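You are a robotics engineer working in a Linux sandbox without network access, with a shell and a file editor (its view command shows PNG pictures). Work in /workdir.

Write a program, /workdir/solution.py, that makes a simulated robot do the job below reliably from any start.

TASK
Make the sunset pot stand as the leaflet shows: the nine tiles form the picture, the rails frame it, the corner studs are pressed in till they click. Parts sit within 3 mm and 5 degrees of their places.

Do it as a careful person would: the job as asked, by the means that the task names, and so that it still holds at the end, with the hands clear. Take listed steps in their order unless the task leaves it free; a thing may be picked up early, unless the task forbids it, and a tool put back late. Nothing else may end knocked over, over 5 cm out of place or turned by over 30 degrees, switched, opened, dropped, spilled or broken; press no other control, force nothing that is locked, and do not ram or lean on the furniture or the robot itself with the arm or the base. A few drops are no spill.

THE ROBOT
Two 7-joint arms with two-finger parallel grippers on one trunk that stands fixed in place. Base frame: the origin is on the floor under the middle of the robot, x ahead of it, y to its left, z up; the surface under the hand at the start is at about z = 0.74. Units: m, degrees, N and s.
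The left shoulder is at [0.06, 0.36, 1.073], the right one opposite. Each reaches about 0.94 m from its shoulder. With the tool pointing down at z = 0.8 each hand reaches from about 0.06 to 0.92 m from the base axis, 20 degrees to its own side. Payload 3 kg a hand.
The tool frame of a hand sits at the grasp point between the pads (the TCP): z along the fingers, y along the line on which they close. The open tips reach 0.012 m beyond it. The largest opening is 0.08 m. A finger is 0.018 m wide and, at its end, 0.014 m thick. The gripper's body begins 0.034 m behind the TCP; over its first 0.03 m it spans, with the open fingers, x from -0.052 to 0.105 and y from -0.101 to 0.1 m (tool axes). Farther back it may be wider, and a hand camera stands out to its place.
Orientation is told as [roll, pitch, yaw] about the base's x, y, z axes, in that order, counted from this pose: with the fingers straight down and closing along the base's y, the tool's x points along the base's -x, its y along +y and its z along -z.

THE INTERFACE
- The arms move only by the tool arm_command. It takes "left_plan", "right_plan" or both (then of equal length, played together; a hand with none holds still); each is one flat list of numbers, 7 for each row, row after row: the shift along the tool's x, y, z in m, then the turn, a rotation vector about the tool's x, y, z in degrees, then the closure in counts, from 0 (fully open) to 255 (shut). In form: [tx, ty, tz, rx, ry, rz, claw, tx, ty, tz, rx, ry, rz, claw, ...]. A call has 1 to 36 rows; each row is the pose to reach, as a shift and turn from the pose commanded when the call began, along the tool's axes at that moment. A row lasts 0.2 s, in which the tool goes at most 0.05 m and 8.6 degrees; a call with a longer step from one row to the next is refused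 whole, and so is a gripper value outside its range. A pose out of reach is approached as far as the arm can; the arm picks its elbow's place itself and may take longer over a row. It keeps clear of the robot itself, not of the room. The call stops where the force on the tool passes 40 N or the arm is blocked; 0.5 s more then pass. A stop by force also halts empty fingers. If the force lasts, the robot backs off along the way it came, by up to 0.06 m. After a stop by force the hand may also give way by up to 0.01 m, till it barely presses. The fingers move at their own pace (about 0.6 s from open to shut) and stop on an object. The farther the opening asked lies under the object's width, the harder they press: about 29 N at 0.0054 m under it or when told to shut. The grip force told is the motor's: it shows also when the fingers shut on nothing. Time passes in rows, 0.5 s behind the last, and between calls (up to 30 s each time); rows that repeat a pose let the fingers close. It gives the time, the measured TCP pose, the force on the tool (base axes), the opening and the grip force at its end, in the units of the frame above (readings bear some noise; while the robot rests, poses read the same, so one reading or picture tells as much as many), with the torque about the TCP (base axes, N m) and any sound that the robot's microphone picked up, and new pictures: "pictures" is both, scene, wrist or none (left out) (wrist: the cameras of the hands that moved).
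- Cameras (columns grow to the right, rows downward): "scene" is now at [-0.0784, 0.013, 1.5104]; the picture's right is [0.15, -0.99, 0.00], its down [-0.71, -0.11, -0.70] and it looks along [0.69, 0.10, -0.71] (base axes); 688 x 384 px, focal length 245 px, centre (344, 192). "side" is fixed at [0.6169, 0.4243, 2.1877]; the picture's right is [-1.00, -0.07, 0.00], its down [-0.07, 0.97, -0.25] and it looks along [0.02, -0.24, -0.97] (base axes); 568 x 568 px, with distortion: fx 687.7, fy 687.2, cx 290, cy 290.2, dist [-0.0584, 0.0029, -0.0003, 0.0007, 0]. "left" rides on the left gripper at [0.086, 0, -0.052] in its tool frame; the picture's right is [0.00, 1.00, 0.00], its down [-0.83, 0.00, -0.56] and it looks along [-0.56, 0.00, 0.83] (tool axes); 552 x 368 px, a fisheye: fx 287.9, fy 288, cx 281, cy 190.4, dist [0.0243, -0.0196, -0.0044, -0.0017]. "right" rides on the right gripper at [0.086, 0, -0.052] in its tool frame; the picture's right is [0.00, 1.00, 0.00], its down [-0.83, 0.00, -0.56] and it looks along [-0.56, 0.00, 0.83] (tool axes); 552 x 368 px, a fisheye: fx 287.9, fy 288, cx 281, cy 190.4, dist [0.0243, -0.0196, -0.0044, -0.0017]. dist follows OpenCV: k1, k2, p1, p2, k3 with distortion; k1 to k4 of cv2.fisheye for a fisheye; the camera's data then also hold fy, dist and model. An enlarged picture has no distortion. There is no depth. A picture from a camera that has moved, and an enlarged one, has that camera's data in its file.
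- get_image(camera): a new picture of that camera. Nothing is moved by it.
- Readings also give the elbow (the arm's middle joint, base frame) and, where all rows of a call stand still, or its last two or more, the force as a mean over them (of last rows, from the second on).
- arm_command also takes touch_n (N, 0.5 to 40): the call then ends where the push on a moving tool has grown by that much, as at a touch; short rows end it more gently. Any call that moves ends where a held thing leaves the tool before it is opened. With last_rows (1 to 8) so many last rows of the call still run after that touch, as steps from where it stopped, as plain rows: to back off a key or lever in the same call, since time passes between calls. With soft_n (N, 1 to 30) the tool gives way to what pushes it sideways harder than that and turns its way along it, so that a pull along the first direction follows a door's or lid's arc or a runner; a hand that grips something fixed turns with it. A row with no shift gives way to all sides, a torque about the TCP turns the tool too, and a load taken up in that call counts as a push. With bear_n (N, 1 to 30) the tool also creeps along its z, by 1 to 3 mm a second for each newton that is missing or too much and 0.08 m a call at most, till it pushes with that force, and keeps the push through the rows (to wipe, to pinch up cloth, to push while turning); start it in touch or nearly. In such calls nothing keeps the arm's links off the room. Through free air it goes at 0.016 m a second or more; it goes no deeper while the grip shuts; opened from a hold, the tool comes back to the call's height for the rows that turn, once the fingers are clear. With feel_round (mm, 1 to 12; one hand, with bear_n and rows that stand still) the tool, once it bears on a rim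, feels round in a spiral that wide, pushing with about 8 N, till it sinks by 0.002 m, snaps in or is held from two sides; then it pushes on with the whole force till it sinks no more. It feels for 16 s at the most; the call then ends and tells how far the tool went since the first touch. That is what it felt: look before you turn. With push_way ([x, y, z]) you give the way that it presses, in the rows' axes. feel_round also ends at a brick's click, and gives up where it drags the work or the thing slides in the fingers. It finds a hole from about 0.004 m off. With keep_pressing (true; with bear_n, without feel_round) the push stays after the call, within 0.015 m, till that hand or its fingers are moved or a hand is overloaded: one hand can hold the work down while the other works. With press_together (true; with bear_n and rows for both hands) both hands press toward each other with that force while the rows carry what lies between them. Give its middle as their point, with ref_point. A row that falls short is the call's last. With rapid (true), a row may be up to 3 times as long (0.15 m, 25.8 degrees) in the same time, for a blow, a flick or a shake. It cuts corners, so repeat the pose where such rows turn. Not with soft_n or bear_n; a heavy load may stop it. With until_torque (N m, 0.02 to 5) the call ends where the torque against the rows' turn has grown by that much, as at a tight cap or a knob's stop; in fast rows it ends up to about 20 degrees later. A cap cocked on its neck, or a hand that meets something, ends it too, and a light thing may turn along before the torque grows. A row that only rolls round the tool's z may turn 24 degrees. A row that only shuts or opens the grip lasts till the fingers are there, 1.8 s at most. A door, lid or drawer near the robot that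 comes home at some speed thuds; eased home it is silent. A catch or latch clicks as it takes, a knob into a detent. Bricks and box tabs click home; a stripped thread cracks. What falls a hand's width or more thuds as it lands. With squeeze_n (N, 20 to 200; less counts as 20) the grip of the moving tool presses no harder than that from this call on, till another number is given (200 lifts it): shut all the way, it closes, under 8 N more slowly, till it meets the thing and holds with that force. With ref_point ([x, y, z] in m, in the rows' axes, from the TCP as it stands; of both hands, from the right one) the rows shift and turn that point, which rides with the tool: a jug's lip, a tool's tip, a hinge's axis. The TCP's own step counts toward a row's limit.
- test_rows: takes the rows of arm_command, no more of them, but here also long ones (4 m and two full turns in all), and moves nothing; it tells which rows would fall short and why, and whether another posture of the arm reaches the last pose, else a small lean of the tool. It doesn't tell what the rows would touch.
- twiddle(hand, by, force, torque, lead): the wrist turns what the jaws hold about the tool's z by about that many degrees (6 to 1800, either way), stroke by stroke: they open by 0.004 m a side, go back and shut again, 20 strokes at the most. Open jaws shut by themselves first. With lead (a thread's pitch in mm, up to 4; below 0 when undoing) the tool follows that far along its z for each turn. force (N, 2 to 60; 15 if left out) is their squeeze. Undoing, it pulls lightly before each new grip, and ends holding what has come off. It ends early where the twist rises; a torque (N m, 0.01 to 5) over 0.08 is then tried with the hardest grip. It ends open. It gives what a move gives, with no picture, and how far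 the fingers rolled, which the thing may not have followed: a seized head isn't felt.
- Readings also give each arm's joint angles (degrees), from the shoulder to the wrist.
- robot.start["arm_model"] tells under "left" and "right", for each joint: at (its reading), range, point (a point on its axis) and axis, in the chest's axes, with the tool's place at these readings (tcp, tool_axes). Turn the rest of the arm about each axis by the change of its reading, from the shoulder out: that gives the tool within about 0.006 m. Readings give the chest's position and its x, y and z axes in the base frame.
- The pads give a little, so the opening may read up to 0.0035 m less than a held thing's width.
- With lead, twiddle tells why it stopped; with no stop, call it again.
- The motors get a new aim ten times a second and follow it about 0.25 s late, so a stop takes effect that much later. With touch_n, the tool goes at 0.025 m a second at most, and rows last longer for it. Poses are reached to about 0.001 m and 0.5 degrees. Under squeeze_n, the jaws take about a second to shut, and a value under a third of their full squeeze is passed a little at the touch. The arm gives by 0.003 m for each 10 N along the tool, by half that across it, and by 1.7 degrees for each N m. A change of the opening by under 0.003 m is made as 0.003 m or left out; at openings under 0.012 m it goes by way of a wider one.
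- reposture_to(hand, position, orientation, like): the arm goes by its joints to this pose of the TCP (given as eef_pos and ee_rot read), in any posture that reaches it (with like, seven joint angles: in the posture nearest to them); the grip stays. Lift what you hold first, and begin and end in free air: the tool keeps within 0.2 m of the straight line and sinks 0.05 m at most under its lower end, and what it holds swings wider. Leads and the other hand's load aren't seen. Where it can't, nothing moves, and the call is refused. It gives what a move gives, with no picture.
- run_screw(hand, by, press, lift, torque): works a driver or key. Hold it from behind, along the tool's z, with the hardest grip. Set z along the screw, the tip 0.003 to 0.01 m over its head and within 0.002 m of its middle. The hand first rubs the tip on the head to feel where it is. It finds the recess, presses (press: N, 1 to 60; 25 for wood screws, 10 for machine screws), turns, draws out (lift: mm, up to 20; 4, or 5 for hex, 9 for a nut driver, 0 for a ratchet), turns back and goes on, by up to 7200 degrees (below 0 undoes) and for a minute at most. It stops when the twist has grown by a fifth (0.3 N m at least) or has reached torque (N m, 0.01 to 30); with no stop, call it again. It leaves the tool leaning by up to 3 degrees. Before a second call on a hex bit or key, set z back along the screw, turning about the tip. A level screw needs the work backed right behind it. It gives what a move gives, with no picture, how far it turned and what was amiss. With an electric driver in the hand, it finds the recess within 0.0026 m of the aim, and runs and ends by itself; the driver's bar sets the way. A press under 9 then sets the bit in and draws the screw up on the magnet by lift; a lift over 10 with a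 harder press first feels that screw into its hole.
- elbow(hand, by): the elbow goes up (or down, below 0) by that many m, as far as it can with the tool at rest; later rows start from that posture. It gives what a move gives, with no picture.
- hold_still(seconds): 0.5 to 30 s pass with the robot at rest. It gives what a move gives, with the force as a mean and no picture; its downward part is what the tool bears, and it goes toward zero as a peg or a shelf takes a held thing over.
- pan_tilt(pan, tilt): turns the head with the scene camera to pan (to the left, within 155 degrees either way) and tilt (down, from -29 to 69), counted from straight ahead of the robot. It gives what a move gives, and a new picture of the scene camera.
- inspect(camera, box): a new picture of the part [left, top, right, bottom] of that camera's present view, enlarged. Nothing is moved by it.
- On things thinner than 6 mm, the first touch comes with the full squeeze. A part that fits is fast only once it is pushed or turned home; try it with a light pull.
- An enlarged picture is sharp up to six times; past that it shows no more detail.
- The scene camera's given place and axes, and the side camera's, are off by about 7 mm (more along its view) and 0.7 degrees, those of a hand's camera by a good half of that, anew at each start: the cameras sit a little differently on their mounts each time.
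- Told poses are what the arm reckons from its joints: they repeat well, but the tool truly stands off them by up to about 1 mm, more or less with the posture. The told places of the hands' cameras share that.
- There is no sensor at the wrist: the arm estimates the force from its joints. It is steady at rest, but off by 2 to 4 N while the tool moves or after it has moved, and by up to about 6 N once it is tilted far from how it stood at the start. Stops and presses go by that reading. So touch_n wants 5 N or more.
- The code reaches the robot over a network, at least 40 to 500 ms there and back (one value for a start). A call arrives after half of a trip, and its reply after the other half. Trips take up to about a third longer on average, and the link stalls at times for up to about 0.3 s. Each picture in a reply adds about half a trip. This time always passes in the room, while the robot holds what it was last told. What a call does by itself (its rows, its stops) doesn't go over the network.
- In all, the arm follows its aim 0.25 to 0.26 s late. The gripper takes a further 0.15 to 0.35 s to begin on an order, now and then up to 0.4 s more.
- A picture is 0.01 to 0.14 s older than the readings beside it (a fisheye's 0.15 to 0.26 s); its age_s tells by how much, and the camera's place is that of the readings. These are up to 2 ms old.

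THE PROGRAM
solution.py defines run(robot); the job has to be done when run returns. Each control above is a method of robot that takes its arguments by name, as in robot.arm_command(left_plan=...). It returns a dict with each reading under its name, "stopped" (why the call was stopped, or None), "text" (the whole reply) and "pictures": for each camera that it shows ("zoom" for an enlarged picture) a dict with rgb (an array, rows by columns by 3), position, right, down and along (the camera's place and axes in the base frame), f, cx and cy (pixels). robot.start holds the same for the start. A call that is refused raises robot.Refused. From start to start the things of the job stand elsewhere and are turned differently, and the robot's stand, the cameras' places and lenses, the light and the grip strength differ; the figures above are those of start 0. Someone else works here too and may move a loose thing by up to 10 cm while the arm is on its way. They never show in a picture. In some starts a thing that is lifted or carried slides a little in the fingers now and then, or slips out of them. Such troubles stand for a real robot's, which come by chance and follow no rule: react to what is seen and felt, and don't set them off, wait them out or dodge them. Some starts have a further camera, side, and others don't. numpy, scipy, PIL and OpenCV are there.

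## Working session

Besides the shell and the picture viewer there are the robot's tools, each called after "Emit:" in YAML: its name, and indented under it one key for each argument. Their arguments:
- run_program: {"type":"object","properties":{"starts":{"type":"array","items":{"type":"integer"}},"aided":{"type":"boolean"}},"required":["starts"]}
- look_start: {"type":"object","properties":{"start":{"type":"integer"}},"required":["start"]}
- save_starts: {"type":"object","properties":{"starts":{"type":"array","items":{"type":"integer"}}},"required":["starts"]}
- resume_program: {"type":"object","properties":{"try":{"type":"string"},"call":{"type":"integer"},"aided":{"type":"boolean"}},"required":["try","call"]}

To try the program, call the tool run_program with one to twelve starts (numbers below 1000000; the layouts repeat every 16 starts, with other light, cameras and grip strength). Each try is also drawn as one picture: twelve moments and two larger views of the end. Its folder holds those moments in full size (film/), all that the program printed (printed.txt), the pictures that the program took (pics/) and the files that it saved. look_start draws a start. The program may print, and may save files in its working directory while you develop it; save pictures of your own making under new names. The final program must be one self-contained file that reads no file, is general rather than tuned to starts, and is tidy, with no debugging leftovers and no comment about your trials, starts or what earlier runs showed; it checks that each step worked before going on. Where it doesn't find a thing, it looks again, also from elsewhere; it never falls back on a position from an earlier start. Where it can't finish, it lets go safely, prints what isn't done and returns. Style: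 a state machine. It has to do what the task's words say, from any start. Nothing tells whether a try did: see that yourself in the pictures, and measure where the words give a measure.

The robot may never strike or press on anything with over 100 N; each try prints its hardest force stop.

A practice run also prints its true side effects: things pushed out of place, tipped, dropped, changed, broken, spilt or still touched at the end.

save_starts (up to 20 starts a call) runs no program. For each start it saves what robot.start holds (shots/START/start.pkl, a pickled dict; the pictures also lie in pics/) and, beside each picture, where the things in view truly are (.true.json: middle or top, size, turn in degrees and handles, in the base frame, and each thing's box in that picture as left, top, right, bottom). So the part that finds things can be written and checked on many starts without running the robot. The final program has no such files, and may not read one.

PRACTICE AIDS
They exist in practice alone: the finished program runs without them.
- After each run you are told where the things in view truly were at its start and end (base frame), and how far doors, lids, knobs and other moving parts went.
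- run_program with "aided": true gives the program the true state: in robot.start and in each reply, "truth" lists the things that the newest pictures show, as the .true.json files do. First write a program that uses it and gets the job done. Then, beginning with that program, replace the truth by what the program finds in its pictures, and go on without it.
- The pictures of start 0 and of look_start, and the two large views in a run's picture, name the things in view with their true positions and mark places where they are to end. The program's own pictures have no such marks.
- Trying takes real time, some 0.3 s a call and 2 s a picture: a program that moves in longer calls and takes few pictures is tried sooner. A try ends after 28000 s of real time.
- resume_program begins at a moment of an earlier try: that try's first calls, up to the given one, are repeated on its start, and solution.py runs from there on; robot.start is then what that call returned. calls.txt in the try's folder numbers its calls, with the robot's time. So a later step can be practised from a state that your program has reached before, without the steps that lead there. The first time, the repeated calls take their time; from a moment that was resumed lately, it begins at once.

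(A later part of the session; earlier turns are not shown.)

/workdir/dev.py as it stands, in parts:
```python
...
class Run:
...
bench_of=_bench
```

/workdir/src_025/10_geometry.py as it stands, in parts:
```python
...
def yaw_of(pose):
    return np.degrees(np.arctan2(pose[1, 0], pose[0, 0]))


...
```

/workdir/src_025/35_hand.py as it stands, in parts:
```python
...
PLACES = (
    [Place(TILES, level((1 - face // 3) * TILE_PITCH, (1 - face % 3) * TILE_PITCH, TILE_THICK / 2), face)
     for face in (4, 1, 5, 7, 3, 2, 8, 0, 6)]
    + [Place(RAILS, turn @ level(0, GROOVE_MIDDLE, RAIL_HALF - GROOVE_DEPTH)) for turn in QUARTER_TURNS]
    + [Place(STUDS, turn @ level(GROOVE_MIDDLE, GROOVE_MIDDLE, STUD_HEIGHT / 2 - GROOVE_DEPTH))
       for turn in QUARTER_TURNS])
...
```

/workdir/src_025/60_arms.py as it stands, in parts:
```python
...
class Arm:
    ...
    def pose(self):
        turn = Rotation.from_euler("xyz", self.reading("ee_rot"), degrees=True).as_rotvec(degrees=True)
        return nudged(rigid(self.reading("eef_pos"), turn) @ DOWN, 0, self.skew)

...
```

View /workdir/v/m.png

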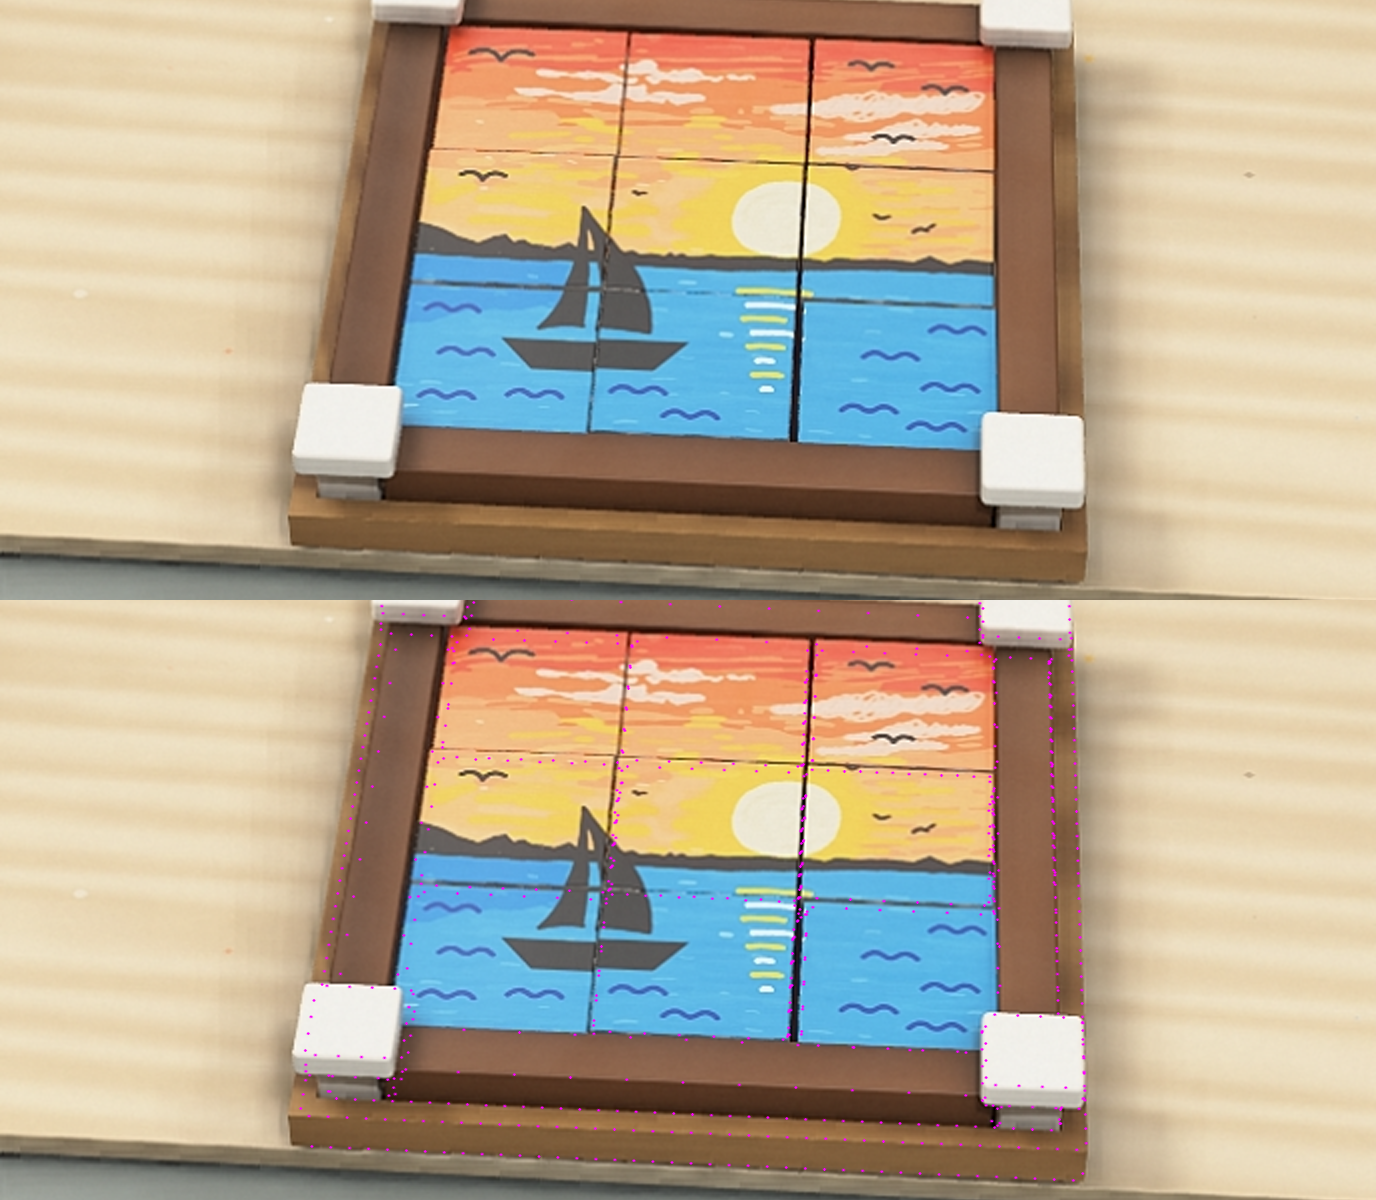

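```bash
cd /workdir && cat > a.py <<'E'
from dev import *
r=Run('026*')
last=None
for k,s in r.states.items():
    if s['state']!='choose' and k!=553: continue
    b=bench_of(s)
    line=' '.join(f"{PLACES.index(p)}:({d[0]:.1f},{d[1]:.1f})" for p,q in b.built.items() for d in [(q.pose[:3,3]-p.pose[:3,3])*1e3])
    if line!=last: print(k,(b.base[:3,3]*1e3).round(1),round(yaw_of(b.base),2),line)
    last=line
print(s['home'][:3,3]*1e3)
E
python3 a.py; grep -n -B12 -A25 "base #44 " runs/026_start201/out.txt | cut -c1-170; cat src/30_kit.py src/65_calibration.py
```

```text
32 [789.9  49.4 763.6] -0.07 
111 [682.8  49.6 763.8] -0.07 0:(-0.4,0.5)
133 [682.7  49.9 763.1] -0.08 0:(-0.4,0.5) 1:(-0.2,-0.0)
150 [682.4  49.7 763.2] -0.07 0:(-0.4,0.5) 1:(-0.2,-0.0) 2:(-0.0,0.1)
172 [682.8  49.9 763.4] -0.12 0:(-0.4,0.5) 1:(-0.2,-0.0) 2:(-0.0,0.1) 3:(0.9,0.4)
192 [682.7  49.4 763.3] -0.09 0:(0.3,0.5) 1:(1.5,1.2) 2:(1.7,1.2) 3:(1.3,1.5)
214 [682.7  49.6 763.6] -0.09 0:(0.3,0.5) 1:(1.5,1.2) 2:(1.7,1.2) 3:(1.3,1.5) 4:(0.6,0.1)
233 [682.8  49.  763.3] -0.04 0:(0.3,0.5) 1:(1.5,1.2) 2:(1.7,1.2) 3:(1.3,1.5) 4:(0.6,0.1) 6:(-0.4,-0.7)
253 [682.7  49.6 763.3] -0.13 0:(0.3,0.5) 1:(1.5,1.2) 2:(1.7,1.2) 3:(1.3,1.5) 4:(0.6,0.1) 6:(-0.4,-0.7) 7:(-0.0,-0.3)
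288 [683.4  50.1 763.8] 0.06 0:(0.3,0.5) 1:(1.5,1.2) 2:(1.7,1.2) 3:(1.3,1.5) 4:(0.6,0.1) 6:(-0.4,-0.7) 7:(-0.0,-0.3) 5:(0.5,-0.3)
319 [682.5  49.6 763.4] -0.04 0:(0.3,0.5) 1:(1.5,1.2) 2:(1.7,1.2) 3:(1.3,1.5) 4:(0.6,0.1) 6:(-0.4,-0.7) 7:(-0.0,-0.3) 5:(0.5,-0.3) 8:(-0.8,0.1)
345 [683.   50.5 763.9] 0.16 0:(0.3,0.5) 1:(1.5,1.2) 2:(1.7,1.2) 3:(1.3,1.5) 4:(0.6,0.1) 6:(-0.4,-0.7) 7:(-0.0,-0.3) 5:(0.5,-0.3) 8:(-0.8,0.1) 9:(0.0,0.5)
369 [683.   50.5 763.9] 0.09 0:(0.3,0.5) 1:(1.5,1.2) 2:(1.7,1.2) 3:(1.3,1.5) 4:(0.6,0.1) 6:(-0.4,-0.7) 7:(-0.0,-0.3) 5:(0.5,-0.3) 8:(-0.8,0.1) 9:(0.0,0.5) 10:(-0.3,0.1)
393 [683.   50.7 764. ] 0.11 0:(0.3,0.5) 1:(1.5,1.2) 2:(1.7,1.2) 3:(1.3,1.5) 4:(0.6,0.1) 6:(-0.4,-0.7) 7:(-0.0,-0.3) 5:(0.5,-0.3) 8:(-0.8,0.1) 9:(0.0,0.5) 10:(-0.3,0.1) 11:(0.3,0.5)
433 [682.7  50.1 763.5] -0.05 0:(0.3,0.5) 1:(1.5,1.2) 2:(1.7,1.2) 3:(1.3,1.5) 4:(0.6,0.1) 6:(-0.4,-0.7) 7:(-0.0,-0.3) 5:(0.5,-0.3) 8:(-0.8,0.1) 9:(0.0,0.5) 10:(-0.3,0.1) 11:(0.3,0.5) 12:(-0.2,-0.2)
457 [682.1  49.5 763.6] 0.17 0:(0.3,0.5) 1:(1.5,1.2) 2:(1.7,1.2) 3:(1.3,1.5) 4:(0.6,0.1) 6:(-0.4,-0.7) 7:(-0.0,-0.3) 5:(0.5,-0.3) 8:(-0.8,0.1) 9:(0.0,0.5) 10:(-0.3,0.1) 11:(0.3,0.5) 12:(-0.2,-0.2) 13:(-0.1,-0.0)
483 [682.9  50.3 763.8] 0.19 0:(0.3,0.5) 1:(1.5,1.2) 2:(1.7,1.2) 3:(1.3,1.5) 4:(0.6,0.1) 6:(-0.4,-0.7) 7:(-0.0,-0.3) 5:(0.5,-0.3) 8:(-0.8,0.1) 9:(0.0,0.5) 10:(-0.3,0.1) 11:(0.3,0.5) 12:(-0.2,-0.2) 13:(-0.1,-0.0) 14:(-0.0,-0.1)
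509 [683.5  50.2 764.5] 0.05 0:(0.3,0.5) 1:(1.5,1.2) 2:(1.7,1.2) 3:(1.3,1.5) 4:(0.6,0.1) 6:(-0.4,-0.7) 7:(-0.0,-0.3) 5:(0.5,-0.3) 8:(-0.8,0.1) 9:(0.0,0.5) 10:(-0.3,0.1) 11:(0.3,0.5) 12:(-0.2,-0.2) 13:(-0.1,-0.0) 14:(-0.0,-0.1) 15:(-0.1,-0.1)
553 [683.1  50.4 764.5] 0.27 0:(0.3,0.5) 1:(1.5,1.2) 2:(1.7,1.2) 3:(1.3,1.5) 4:(0.6,0.1) 6:(-0.4,-0.7) 7:(-0.0,-0.3) 5:(0.5,-0.3) 8:(-0.8,0.1) 9:(0.0,0.5) 10:(-0.3,0.1) 11:(0.3,0.5) 12:(-0.2,-0.2) 13:(-0.1,-0.0) 14:(-0.0,-0.1) 15:(-0.1,-0.1) 16:(0.1,0.2)
[789.945  49.39  763.593]
94-[172] t=303 real=378 sight carry left tile 3 at [583.75 383.15 754.59] tilt 0 lean 0 depth 0.0085 open 0.066 cost 0.5 -> the left tile
95-    part #41 d [ 3.28 -7.06 -0.13] r [ 0.54  0.04 -0.03] s 0.99 w 1.00 m 0.84 n 127
96-[174] t=308 real=382 choose 
97-[174] t=308 real=382 sight carry left tile 3 at [587.04 376.08 754.46] tilt 1 lean 1 depth 0.0085 open 0.066 cost 0.6 -> the left tile
98-    part #42 d [ 0.13 -0.    0.12] r [-0.03  0.11  0.01] s 0.99 w 1.00 m 0.84 n 127
99-[176] t=310 real=384 pick 
100-    look_at_load #43 d [0.3  0.07 0.31] r [-0.03  0.22  0.12] s 1.00 w 1.00 m 0.84 n 107
101-[181] t=318 real=393 fit_in 
102-    ! 182 stopped in row 5 (left hand): the held thing left the tool; the commanded pose is now the  None
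103->>> In the step fit_in: the tile left the fingers.
104-[182] t=320 real=395 recover 
105-[184] t=322 real=397 survey 
106:    base #44 d [-2.43  0.22  0.  ] r [0.   0.   0.11] s 0.63 w 0.62 m 0.45 n 859
107-    check the middle tile #45 d [2.76 1.57 0.  ] r [ 0.    0.   -0.05] s 0.78 w 0.76 m 0.67 n 123
108-    check the far tile #46 d [1.52 1.24 0.  ] r [0.   0.   0.13] s 0.72 w 0.62 m 0.59 n 127
109-    check the right tile #47 d [1.73 1.19 0.  ] r [ 0.   0.  -0.2] s 0.66 w 0.50 m 0.55 n 165
110-    check the near tile #48 d [1.33 1.48 0.  ] r [ 0.    0.   -0.14] s 0.76 w 0.76 m 0.62 n 183
111-    base #49 d [ 2.37 -0.71 -0.25] r [ 0.    0.   -0.08] s 0.82 w 0.79 m 0.64 n 846
112-[192] t=352 real=441 choose 
113-[192] t=352 real=441 sight carry left tile 3 at [587.41 369.71 754.59] tilt 0 lean 0 depth 0.0085 open 0.066 cost 0.3 -> the left tile
114-    part #51 d [ 3.32 -6.72 -0.17] r [ 0.59 -0.01 -0.28] s 1.00 w 1.00 m 0.83 n 127
115-[194] t=357 real=445 choose 
116-[194] t=357 real=445 sight carry left tile 3 at [590.73 362.99 754.42] tilt 1 lean 1 depth 0.0085 open 0.066 cost 0.2 -> the left tile
117-    part #52 d [ 0.1  -0.31 -0.12] r [-0.03 -0.07  0.01] s 1.00 w 1.00 m 0.83 n 127
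118-[196] t=359 real=447 pick 
119-    look_at_load #53 d [-0.45  0.07  4.92] r [ 0.02  1.36 -0.03] s 1.00 w 1.00 m 0.83 n 108
120-[201] t=366 real=457 fit_in 
121-    base #54 d [0.08 0.22 0.05] r [0.   0.   0.06] s 0.87 w 0.85 m 0.64 n 477
122-    look_at_load #55 d [ 0.03 -0.03 -0.01] r [ 0.07  0.11 -0.02] s 0.97 w 0.94 m 0.82 n 108
123-    off [0.39 0.21 0.12] [-0.17 -0.08  0.18] [-1.5, 0.4, -1.3] 0.0
124-[212] t=385 real=482 check_stand 
125-    base #56 d [-0.13 -0.07  0.18] r [ 0.    0.   -0.06] s 0.81 w 0.80 m 0.61 n 706
126-[214] t=387 real=484 choose 
127-[214] t=387 real=484 sight carry left tile 8 at [579.9  461.69 753.87] tilt 16 lean 16 depth 0.0045 open 0.066 cost 2.3 -> the near right tile
128-    part #58 d [ 3.56 -8.5  -0.05] r [-0.84  0.55 -0.29] s 0.98 w 0.97 m 0.82 n 128
129-[216] t=391 real=488 choose 
130-[216] t=391 real=488 sight carry left tile 8 at [583.46 453.19 753.82] tilt 17 lean 17 depth 0.0045 open 0.066 cost 2.3 -> the near right tile
131-    part #59 d [ 0.05  0.01 -0.32] r [ 0.4   0.07 -0.17] s 0.97 w 0.97 m 0.80 n 130


# --------------------------------------------------------------------------
# The kit and the hand, in metres
# --------------------------------------------------------------------------

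def block(half_x, half_y, low, high):
    return Box.spanning((-half_x, half_x), (-half_y, half_y), (low, high))


def square_edges(half, z):
    corners = [np.array([a * half, b * half, z]) for a, b in ((1, 1), (-1, 1), (-1, -1), (1, -1))]
    return list(zip(corners, corners[1:] + corners[:1]))


QUARTER_TURNS = [level(0, 0, 0, yaw) for yaw in (0, 90, 180, 270)]

# The base has its origin on the bed that takes the tiles; a groove and a rim run round the bed.
BASE_HALF, RIM_INNER, BED_HALF = 0.103, 0.0965, 0.0795
GROOVE_DEPTH, GROOVE_MIDDLE = 0.004, 0.088
BASE_THICK, BASE_HEIGHT = 0.012, 0.014
BASE = Shape(
    [block(BASE_HALF, BASE_HALF, -BASE_THICK, -GROOVE_DEPTH), block(BED_HALF, BED_HALF, -BASE_THICK, 0)]
    + [Box.spanning((RIM_INNER, BASE_HALF), (-BASE_HALF, BASE_HALF), (-BASE_THICK, 0)).at(turn)
       for turn in QUARTER_TURNS],
    0.005,
    edges=square_edges(BASE_HALF, 0) + square_edges(RIM_INNER, 0) + square_edges(BED_HALF, 0)
    + square_edges(BASE_HALF, -BASE_THICK) + square_edges(RIM_INNER, -GROOVE_DEPTH)
    + square_edges(BED_HALF, -GROOVE_DEPTH))

TABLE_Z, BOARD_THICK = 0.74, 0.010
LEAFLET_LEAN = 25.0
BOARD_HALF = np.array([0.165, 0.40])
BOARD = Shape([block(*BOARD_HALF, -BOARD_THICK, 0)], 0.012, radii=(0.001,))

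# Parts have their origin in the middle. A tile's x points to the picture's top, its y to the left.
TILE_HALF, TILE_THICK, TILE_PITCH = 0.026, 0.010, 0.053
RAIL_HALF, RAIL_HALF_LENGTH = 0.008, 0.0785
CAP_HALF, CAP_THICK, STEM_HALF, STUD_HEIGHT = 0.013, 0.009, 0.008, 0.0255
STUD_LEAN = 72.0      # tilt of a stud that lies on its side
STUD_TOPPLE = 110.0   # tilt from which it falls onto its side rather than onto its cap
TILE = Shape([block(TILE_HALF, TILE_HALF, -0.002, TILE_THICK / 2), block(0.0256, 0.0256, -TILE_THICK / 2, -0.002)],
             0.003, radii=(0.0008, 0.0004))
RAIL = Shape([block(RAIL_HALF_LENGTH, RAIL_HALF, -RAIL_HALF, RAIL_HALF)], 0.002, radii=(0.0015,),
             most_per_edge=32)
STUD = Shape([block(CAP_HALF, CAP_HALF, STUD_HEIGHT / 2 - CAP_THICK, STUD_HEIGHT / 2),
              block(STEM_HALF, STEM_HALF, -STUD_HEIGHT / 2, STUD_HEIGHT / 2 - CAP_THICK)],
             0.002, radii=(0.002, 0.0011))


@dataclass(eq=False)
class Kind:
    name: str
    shape: Shape
    count: int
    width: float       # between the fingers
    tolerance: tuple   # shifts and turns by which such a part may be off its place
    alike: list        # the turns that leave it looking the same

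    @property
    def half(self):
        return self.shape.corners.max(0)


TILES = Kind("tile", TILE, 9, 2 * TILE_HALF, (0.0023, 0.0023, 0.003, 6.0, 6.0, 3.0), [np.eye(4)])
RAILS = Kind("rail", RAIL, 4, 2 * RAIL_HALF, (0.0028, 0.003, 0.003, 10.0, 2.5, 2.0), QUARTER_TURNS[::2])
STUDS = Kind("stud", STUD, 4, 2 * CAP_HALF, (0.0025, 0.0025, 0.0035, 6.0, 6.0, 6.0), QUARTER_TURNS)
KINDS = (TILES, RAILS, STUDS)


@dataclass(eq=False)
class Part:
    kind: Kind
    pose: np.ndarray
    face: int = None   # for a tile, its place in the picture, row by row
    quality: float = 0.0

    @property
    def boxes(self):
        return self.kind.shape.at(self.pose)

    @property
    def middle(self):
        return self.pose[:3, 3]

    def surroundings(self, margin):
        return np.vstack([box.grown(margin).corners() for box in self.boxes])

    def at(self, frame):
        return replace(self, pose=frame @ self.pose)


def boxes_of(parts, margin=0.0, without=None):
    return [box.grown(margin) for part in parts if part is not without for box in part.boxes]


# --------------------------------------------------------------------------
# Where the cameras truly sit
# --------------------------------------------------------------------------

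def base_corners(base, margin=0.01):
    return block(BASE_HALF + margin, BASE_HALF + margin, -BASE_HEIGHT, 0.012).at(base).corners()


def fit_bare_base(view, *guesses):
    """The bare base as a camera of unknown mount sees it."""
    fits = [fit_shape([view], BASE, guess, freedom(0.005, 0.8, 0.006, 0.6))
            for guess in (spot_empty_base(view), *guesses) if guess is not None]
    best = max(fits, key=lambda fit: fit.merit, default=None)
    if best is None or best.share < 0.55:
        raise Trouble("the base is not to be seen")
    return best.pose


def calibrate_hand(arm, base):
    """Find a hand camera's mount from three views of the base and of the fingers. Returns the base's pose."""
    arm.camera.mount, arm.skew = np.eye(4), np.zeros(3)
    sightings, finger_views = [], []
    for back, aside, height, yaw in ((0.09, 0.08, 0.18, 0), (0.04, 0.10, 0.16, -80), (0.07, 0.12, 0.18, -140)):
        arm.move(*arm.route(tool_pose(base[:3, 3] + (-back, aside * arm.side, height), yaw * arm.side)))
        view = arm.look(base_corners(base, 0.015))
        base = fit_bare_base(view, base)
        sightings.append((view.pose @ inverse(LENS), inverse(view.pose) @ base))
        if len(finger_views) < 2:
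            view = arm.look(np.vstack([box.grown(0.008).at(arm.pose).corners() for box in fingers(arm.gap)[::2]]))
            view.blockers = []
            finger_views.append(view)

    def unpack(values):
        mount, truth = rigid(values[:3] / 1000, values[3:6]), level(*base[:3, 3] + values[6:9] / 1000, values[9])
        return mount, truth, np.r_[values[10:], 0]

    def misfit(values, pads):
        mount, truth, skew = unpack(values)
        offs = [inverse(truth) @ nudged(tool, 0, skew) @ LENS @ mount @ seen for tool, seen in sightings]
        if pads is None:
            anchors = 600 * (truth[2, 3] - TABLE_Z - BOARD_THICK - BASE_HEIGHT), yaw_of(LENS @ mount @ inverse(LENS))
        else:
            anchors = *(8000 * (LENS @ mount @ pads)[:3, 3]), 3 * yaw_of(LENS @ mount @ pads)
        return np.concatenate([np.r_[1000 * off[:3, 3], 3 * turn_of(off)] for off in offs] + [anchors, skew])

    rough = least_squares(misfit, np.zeros(12), args=(None,))
    for view in finger_views:
        view.pose = LENS @ unpack(rough.x)[0]
    fit = fit_shape(finger_views, finger_marks(arm.gap), np.eye(4), freedom(0.0012, 0.5, 0.0012))
    fine = least_squares(misfit, rough.x, args=(inverse(finger_views[0].pose) @ fit.pose,))
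    DEBUG("calibrated", arm.name, fit.share, fit.pose[:3, 3] * 1000, yaw_of(fit.pose), fine.x[:6], fine.x[9:], abs(fine.fun).max())
    if fit.share < 0.5 or abs(fine.fun).max() > 1.5:
        raise Trouble(f"the views of the {arm.name} camera do not agree")
    arm.camera.mount, base, arm.skew = unpack(fine.x)
    return base


def calibrate_head(head, base):
    """Find the head camera's mount from its view of the base, whose pose is known."""
    head.mount = np.eye(4)
    view = head.look(base_corners(base, 0.035))
    head.mount = inverse(view.told) @ base @ inverse(fit_bare_base(view, base)) @ view.told
    distance, angle = apart(head.mount, np.eye(4))
    DEBUG("head", distance, angle)
    if distance > 0.04 or angle > 3.5:
        raise Trouble("the head camera does not see the base where the hands do")
```

```bash
cd /workdir && head -32 runs/026_start201/out.txt | cut -c1-200; cat src/60_arms.py; for d in runs/0{16,20,23,26}*; do echo $d $(grep " head " $d/out.txt | head -1) $(grep -A1 -E "^\[.* inspect" $d/out.txt | grep base | head -1 | cut -c1-100); done
```

```text
[3] t=0 real=2 prepare 
[7] t=8 real=9 calibrate 
    calibrated left 0.9239 [-0.2   0.09 -0.67] -0.0692 [ 0.53  0.56 -8.18 -0.    0.27  0.29] [-0.14  0.06 -0.07] 0.1023
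    calibrated right 0.9511 [ 0.07 -0.07 -0.15] -0.2777 [-0.45  0.84 -1.39  0.25 -0.31  0.34] [ 0.    0.05 -0.03] 0.1695
    home [789.86  49.02 763.33] [790.03  49.76 763.86]
    head 0.0187 0.717
[28] t=48 real=50 read_leaflet 
    board [743.94  45.39 749.59] [741.51  58.52 749.59] -0.0102 0.6209
[32] t=48 real=68 choose 
[32] t=48 real=70 sight carry right tile 2 at [635.76 -55.53 754.59] tilt 0 lean 0 depth 0.0085 open 0.066 cost 0.0 -> [ 646.47 -190.11  754.59]
    part #0 d [2.34 0.06 0.56] r [ 0.15 -0.22  0.15] s 0.98 w 1.00 m 0.77 n 127
[34] t=72 real=84 pick 
    look_at_load #1 d [-0.94 -0.07 -0.06] r [ 0.13 -0.1  -0.12] s 1.00 w 1.00 m 0.79 n 109
[39] t=79 real=94 set_down 
    look_at_load #2 d [-0.07  0.02  0.1 ] r [ 0.03  0.08 -0.05] s 1.00 w 1.00 m 0.80 n 109
[45] t=89 real=107 check_part 
    part #3 d [ 0.   -0.1  -0.01] r [ 0.49 -0.19  0.13] s 0.96 w 0.99 m 0.72 n 127
[47] t=90 real=110 choose 
[47] t=90 real=111 sight carry left tile 5 at [569.13 152.02 753.35] tilt 18 lean 7 depth 0.0085 open 0.066 cost 0.3 -> [646.54 227.62 754.59]
    part #4 d [ 3.4  -3.21 -0.42] r [-0.1   1.91 -0.43] s 0.91 w 0.92 m 0.78 n 127
[50] t=100 real=119 pick 
    look_at_load #5 d [0.05 0.04 0.18] r [ 0.07 -0.25 -0.04] s 0.99 w 0.94 m 0.80 n 107
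[55] t=107 real=128 set_down 
    look_at_load #6 d [-0.   -0.01 -0.03] r [ 0.02  0.02 -0.04] s 0.99 w 0.94 m 0.83 n 107
[61] t=116 real=143 check_part 
    part #7 d [ 0.18 -0.11 -0.2 ] r [-0.1  -0.39  0.03] s 0.90 w 0.89 m 0.74 n 127
[63] t=118 real=145 choose 
[63] t=118 real=145 sight carry right stud None at [567.51 -66.61 752.34] tilt 0 lean 0 depth 0.013 open 0.040 cost 0.0 -> [ 595.47 -157.69  762.34]
    part #8 d [3.36 0.51 0.28] r [ 0.17  0.3  -0.04] s 0.84 w 0.75 m 0.65 n 81
[66] t=126 real=152 pick 
    look_at_load #9 d [-0.12 -0.06  0.25] r [ 0.04  0.11 -0.02] s 0.89 w 0.75 m 0.61 n 61
[71] t=134 real=160 set_down 


# --------------------------------------------------------------------------
# The robot: its cameras and its arms
# --------------------------------------------------------------------------

class Trouble(Exception):
    """A step did not go as planned."""


class Link:
    """The robot's controls, with the newest readings."""

    def __init__(self, robot):
        self.robot, self.readings = robot, dict(robot.start)
        self.clicked = False   # during the last call

    def call(self, control, **arguments):
        try:
            reply = getattr(self.robot, control)(**arguments)
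        except self.robot.Refused as refusal:
            raise Trouble(f"{control} was refused: {refusal}") from refusal
        self.readings.update(reply)
        self.clicked = any(sound in str(reply.get("heard")) for sound in ("snap", "click"))
        return reply


class Camera:
    def __init__(self, link, name):
        self.link, self.name = link, name
        self.whole = link.call("get_image", camera=name)["pictures"][name]
        self.mount = np.eye(4)   # where the camera truly sits, from where it is told to

    def enlarge(self, box):
        return self.link.call("inspect", camera=self.name, box=[float(side) for side in box])["pictures"]["zoom"]

    def frame(self, told, points):
        """The part of the whole picture that holds these points."""
        local = to_local(told @ self.mount, points)
        flat = np.clip(local[:, :2] / np.maximum(local[:, 2:], 0.01), -0.8, 0.8)
        if self.whole.get("model") == "fisheye":
            flat = unit(flat) * np.arctan(norm(flat, axis=1, keepdims=True))
        pixels = flat * self.whole["f"] + (self.whole["cx"], self.whole["cy"])
        size = np.array(self.whole["rgb"].shape[1::-1])
        return [*np.clip(pixels.min(0), 0, size - 20), *np.clip(pixels.max(0), 20, size)]


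class Head(Camera):
    def __init__(self, link):
        super().__init__(link, "scene")
        self.cast = 1.0

    def aim(self, pan, tilt):
        self.whole = self.link.call("pan_tilt", pan=pan, tilt=tilt)["pictures"]["scene"]
        self.cast = colour_cast(self.whole["rgb"])

    def overview(self):
        return View(self.whole, self.mount, self.cast)

    def look(self, points):
        return View(self.enlarge(self.frame(told_pose(self.whole), points)), self.mount, self.cast)


class Arm:
    UPPER_ARM, FOREARM, WRIST_OFFSET, WRIST_LENGTH = 0.3266, 0.3928, 0.088, 0.207
    MOST_STRETCH, FULL_STRETCH, MOST_ROLL, LEAST_BEND = 0.7145, 0.718, 150.0, -15.0
    ROW_SHIFT, ROW_TURN, ROWS = 0.045, 8.0, 20
    ELBOW_UP = [-18, -24, 0, 155, 0, 50, -18]   # joint angles at rest

    def __init__(self, link, name, side):
        self.link, self.name, self.side = link, name, side
        self.camera = Camera(link, name)
        self.shoulder = np.array([0.06, 0.36 * side, 1.073])
        self.rest = tool_pose((0.42, 0.48 * side, 1.0))
        self.skew = np.zeros(3)   # how the tool truly leans, from how it is told to
        self.opening = WIDEST_GAP
        self.load = None   # the part in the hand, posed in the tool's frame

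    def reading(self, name):
        return self.link.readings[f"{self.name}_{name}"]

    @property
    def pose(self):
        turn = Rotation.from_euler("xyz", self.reading("ee_rot"), degrees=True).as_rotvec(degrees=True)
        return nudged(rigid(self.reading("eef_pos"), turn) @ DOWN, 0, self.skew)

    @property
    def gap(self):
        return self.reading("finger_gap")

    @property
    def swivel(self):
        """How far the elbow has wandered from the upright plane through the shoulder and the wrist."""
        reach = to_world(self.pose, (0, 0, -self.WRIST_LENGTH)) - self.shoulder
        return abs((self.reading("elbow") - self.shoulder) @ unit(np.cross(reach, (0, 0, 1))))

    def boxes(self, tool):
        return hand_boxes(tool, self.opening) + [box.at(tool) for box in (self.load.boxes if self.load else [])]

    def look(self, points):
        view = View(self.camera.enlarge(self.camera.frame(self.pose @ LENS, points)))
        tool = nudged(view.told @ inverse(LENS), 0, self.skew)
        tool[:3, 3] = self.reading("eef_pos")
        view.pose = tool @ LENS @ self.camera.mount
        view.blockers = [box.grown(0.001).at(tool) for box in fingers(self.gap)]
        return view

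    def middle_yaw(self, position):
        """The tool's yaw at which the last joint is in the middle of its range."""
        ahead, left = position[:2] - self.shoulder[:2]
        return np.degrees(np.arctan2(left, ahead)) - 45 * self.side

    def posture(self, tool):
        """The wrist's distance from the shoulder, its bend, and its roll from the middle of its range."""
        axis = tool[:3, 2]
        wrist = tool[:3, 3] - self.WRIST_LENGTH * axis - self.shoulder
        wrist -= self.WRIST_OFFSET * unit(wrist - (wrist @ axis) * axis)
        stretch = norm(wrist)
        cosine = (self.FOREARM ** 2 + stretch ** 2 - self.UPPER_ARM ** 2) / (2 * self.FOREARM * stretch)
        forearm_dip = np.degrees(np.arccos(min(cosine, 1)) - np.arcsin(wrist[2] / stretch)) + 12
        tool_dip = np.degrees(np.arctan2(-axis[2], axis[:2] @ unit(wrist[:2])))
        yaw = yaw_of(rigid(turn=(*-lean_of(tool), 0)) @ tool @ DOWN)
        return stretch, tool_dip - forearm_dip, wrap(yaw - self.middle_yaw(wrist + self.shoulder))

    def strain(self, tool):
        """How near this pose is to the arm's limits: 0 well within them, infinite beyond."""
        stretch, bend, roll = self.posture(tool)
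        slack = np.array([(self.MOST_STRETCH - stretch) / 0.01, (bend - self.LEAST_BEND) / 25,
                          (self.MOST_ROLL - abs(roll)) / 20])
        return np.maximum(1 - slack, 0).sum() if slack.min() >= 0 else np.inf

    def rows(self, poses):
        start, claw = inverse(self.pose), round(255 * np.clip(1 - self.opening / WIDEST_GAP, 0, 1))
        steps = [start @ pose for pose in poses]
        return {f"{self.name}_plan": [float(value) for step in steps for value in (*step[:3, 3], *turn_of(step), claw)]}

    def move(self, *targets, pace=1.0, touch=None):
        """Go straight through the targets. Tells whether a touch of this many newtons ended it early."""
        poses = []
        for start, end in zip((self.pose,) + targets, targets):
            count = int(max(np.divide(apart(start, end), (self.ROW_SHIFT * pace, self.ROW_TURN)))) + 1
            poses += [between(start, end, (k + 1) / count) for k in range(count)]
        poses.append(poses[-1])
        for first in range(0, len(poses), self.ROWS):
            options = {"touch_n": touch} if touch else {}
            stopped = self.link.call("arm_command", **self.rows(poses[first:first + self.ROWS]), **options)["stopped"]
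            if self.load and not self.holds(self.load.kind.width):
                name, self.load = self.load.kind.name, None
                raise Trouble(f"the {name} left the fingers")
            if stopped and touch:
                return True
            if stopped:
                raise Trouble(f"the {self.name} arm was stopped: {stopped}")
        distance, angle = apart(self.pose, targets[-1])
        if distance > 0.008 or angle > 4:
            raise Trouble(f"the {self.name} arm fell short")
        return False

    def settle(self, target, within):
        """Repeat a small move till the load is off by less than this along the tool's axes, or something resists."""
        points = self.load.surroundings(0) if self.load else np.zeros((1, 3))
        force = np.array(self.reading("force"))
        for _ in range(6):
            off = abs(to_world(inverse(target) @ self.pose, points) - points).max(0)
            if (off < within).all() or norm(self.reading("force") - force) > 3.5:
                break
            self.move(target)

    def raise_elbow(self):
        self.link.call("reposture_to", hand=self.name, position=self.rest[:3, 3].tolist(), orientation=[0, 0, 0],
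                       like=self.ELBOW_UP)

    def press(self, force, *poses, **options):
        """Bear straight down with this force, through these poses. Tells whether something clicked."""
        down = [float(value) for value in -self.pose[2, :3]]
        rows = self.rows([self.pose] * 4 + list(poses))
        self.link.call("arm_command", **rows, bear_n=force, push_way=down, **options)
        DEBUG("press", self.reading("eef_pos"), self.reading("force"))
        return self.link.clicked

    def withdraw(self):
        """Go up out of a press. The first step is long, since the arm's aim lies deep in what it pressed."""
        self.link.call("arm_command", **self.rows([raised(self.pose, height) for height in (0.016, 0.028, 0.04)]))

    def set_gap(self, gap):
        self.opening = gap
        self.link.call("arm_command", **self.rows([self.pose] * 2))

    def holds(self, width):
        return -0.004 < self.gap - width < 0.004

    def grip(self, width):
        """Shut on something this wide. Tells whether it is there."""
        self.set_gap(max(width - 0.008, 0))
        return self.holds(width)

    def route(self, target, floor=TABLE_Z + 0.08, wall=()):
        """Waypoints to the target: above the floor, clear of the wall, within reach and the wrist's range."""
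        ends = []
        for tool in (self.pose, target):
            middle = self.middle_yaw(tool[:3, 3])
            yaw = yaw_of(rigid(turn=(*-lean_of(tool), 0)) @ tool @ DOWN)
            ends.append([*tool[:3, 3], middle + wrap(yaw - middle), *lean_of(tool)])
        change = np.subtract(*ends)
        count = int(max(norm(change[:3]) / 0.04, norm(change[3:]) / 7)) + 2
        waypoints = []
        for x, y, z, yaw, *lean in np.linspace(*ends, count):
            tool = tool_pose((x, y, z), yaw, lean)
            tool = raised(tool, max(floor - min(box.corners()[:, 2].min() for box in self.boxes(tool)), 0))
            for _ in range(30 if 0 < len(waypoints) < count - 1 else 0):
                if self.posture(tool)[0] < self.MOST_STRETCH and separation(self.boxes(tool), wall) > 0.015:
                    break
                tool = shifted(tool, 0.005 * unit((self.shoulder - tool[:3, 3]) * (1, 1, 0)))
            waypoints.append(tool)
        return waypoints + [target]
runs/016_start34 head 0.0064 0.489 base #116 d [-0.1 -0.25 0. ] r [0. 0. 0.07] s 0.81 w 0.78 m 0.65 n 883
runs/016_start36 head 0.0105 0.7177 base #118 d [ 0.02 -0.36 0. ] r [0. 0. 0.01] s 0.75 w 0.71 m 0.58 n 913
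runs/016_start38 head 0.0064 0.2278 base #128 d [ 0.26 -0.1 0. ] r [0. 0. 0.11] s 0.75 w 0.74 m 0.58 n 866
runs/016_start40 head 0.0027 0.744 base #130 d [0.39 0.22 0. ] r [0. 0. 0.05] s 0.81 w 0.81 m 0.63 n 881
runs/016_start42 head 0.0119 0.3075 base #116 d [-0.01 -0.11 0. ] r [0. 0. 0.03] s 0.84 w 0.84 m 0.70 n 749
runs/016_start44 head 0.0027 0.8506 base #118 d [-0.27 0.37 0. ] r [ 0. 0. -0.11] s 0.77 w 0.78 m 0.59 n 870
runs/016_start45 head 0.0039 0.7659 base #125 d [ 0.67 -0.08 0. ] r [0. 0. 0.13] s 0.82 w 0.82 m 0.63 n 893
runs/016_start46 head 0.009 1.0053 base #144 d [-0.32 0.5 0. ] r [0. 0. 0.17] s 0.86 w 0.87 m 0.70 n 856
runs/016_start47 head 0.0089 0.6799 base #145 d [ 0.45 -0.67 0. ] r [0. 0. 0.] s 0.82 w 0.82 m 0.64 n 844
runs/016_start51 head 0.0115 0.5427
runs/020_start111 head 0.0057 0.9226 base #203 d [-0.35 -0.36 0. ] r [0. 0. 0.01] s 0.72 w 0.68 m 0.56 n 874
runs/020_start130 head 0.0048 0.8618 base #155 d [ 0.98 -0.03 0. ] r [ 0. 0. -0.11] s 0.68 w 0.68 m 0.51 n 855
runs/020_start138 head 0.011 0.2875 base #170 d [ 0.23 -0.14 0. ] r [ 0. 0. -0.01] s 0.76 w 0.75 m 0.59 n 762
runs/020_start143 head 0.0079 1.084
runs/020_start150 head 0.0016 1.002 base #157 d [-0.34 0.1 0. ] r [ 0. 0. -0.07] s 0.79 w 0.78 m 0.61 n 847
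runs/020_start51 head 0.0118 0.5379 base #188 d [-0.2 -0.32 0. ] r [ 0. 0. -0.13] s 0.77 w 0.76 m 0.59 n 861
runs/023_start160 head 0.0072 0.436 base #185 d [ 0.31 -0.37 0. ] r [0. 0. 0.07] s 0.79 w 0.80 m 0.61 n 889
runs/023_start161 head 0.0091 0.332
runs/023_start163 head 0.0067 0.5534 base #257 d [0.05 0.35 0. ] r [ 0. 0. -0.05] s 0.82 w 0.81 m 0.66 n 900
runs/023_start165 head 0.0044 0.4496
runs/023_start167 head 0.0038 1.4012 base #236 d [0.03 0.74 0. ] r [ 0. 0. -0.12] s 0.86 w 0.84 m 0.70 n 878
runs/023_start169 head 0.01 0.7113 base #141 d [0.07 0.14 0. ] r [ 0. 0. -0.09] s 0.85 w 0.84 m 0.66 n 864
runs/026_start201 head 0.0187 0.717 base #150 d [-3.07 -0.22 0. ] r [0. 0. 0.06] s 0.52 w 0.51 m 0.39 n 794
```

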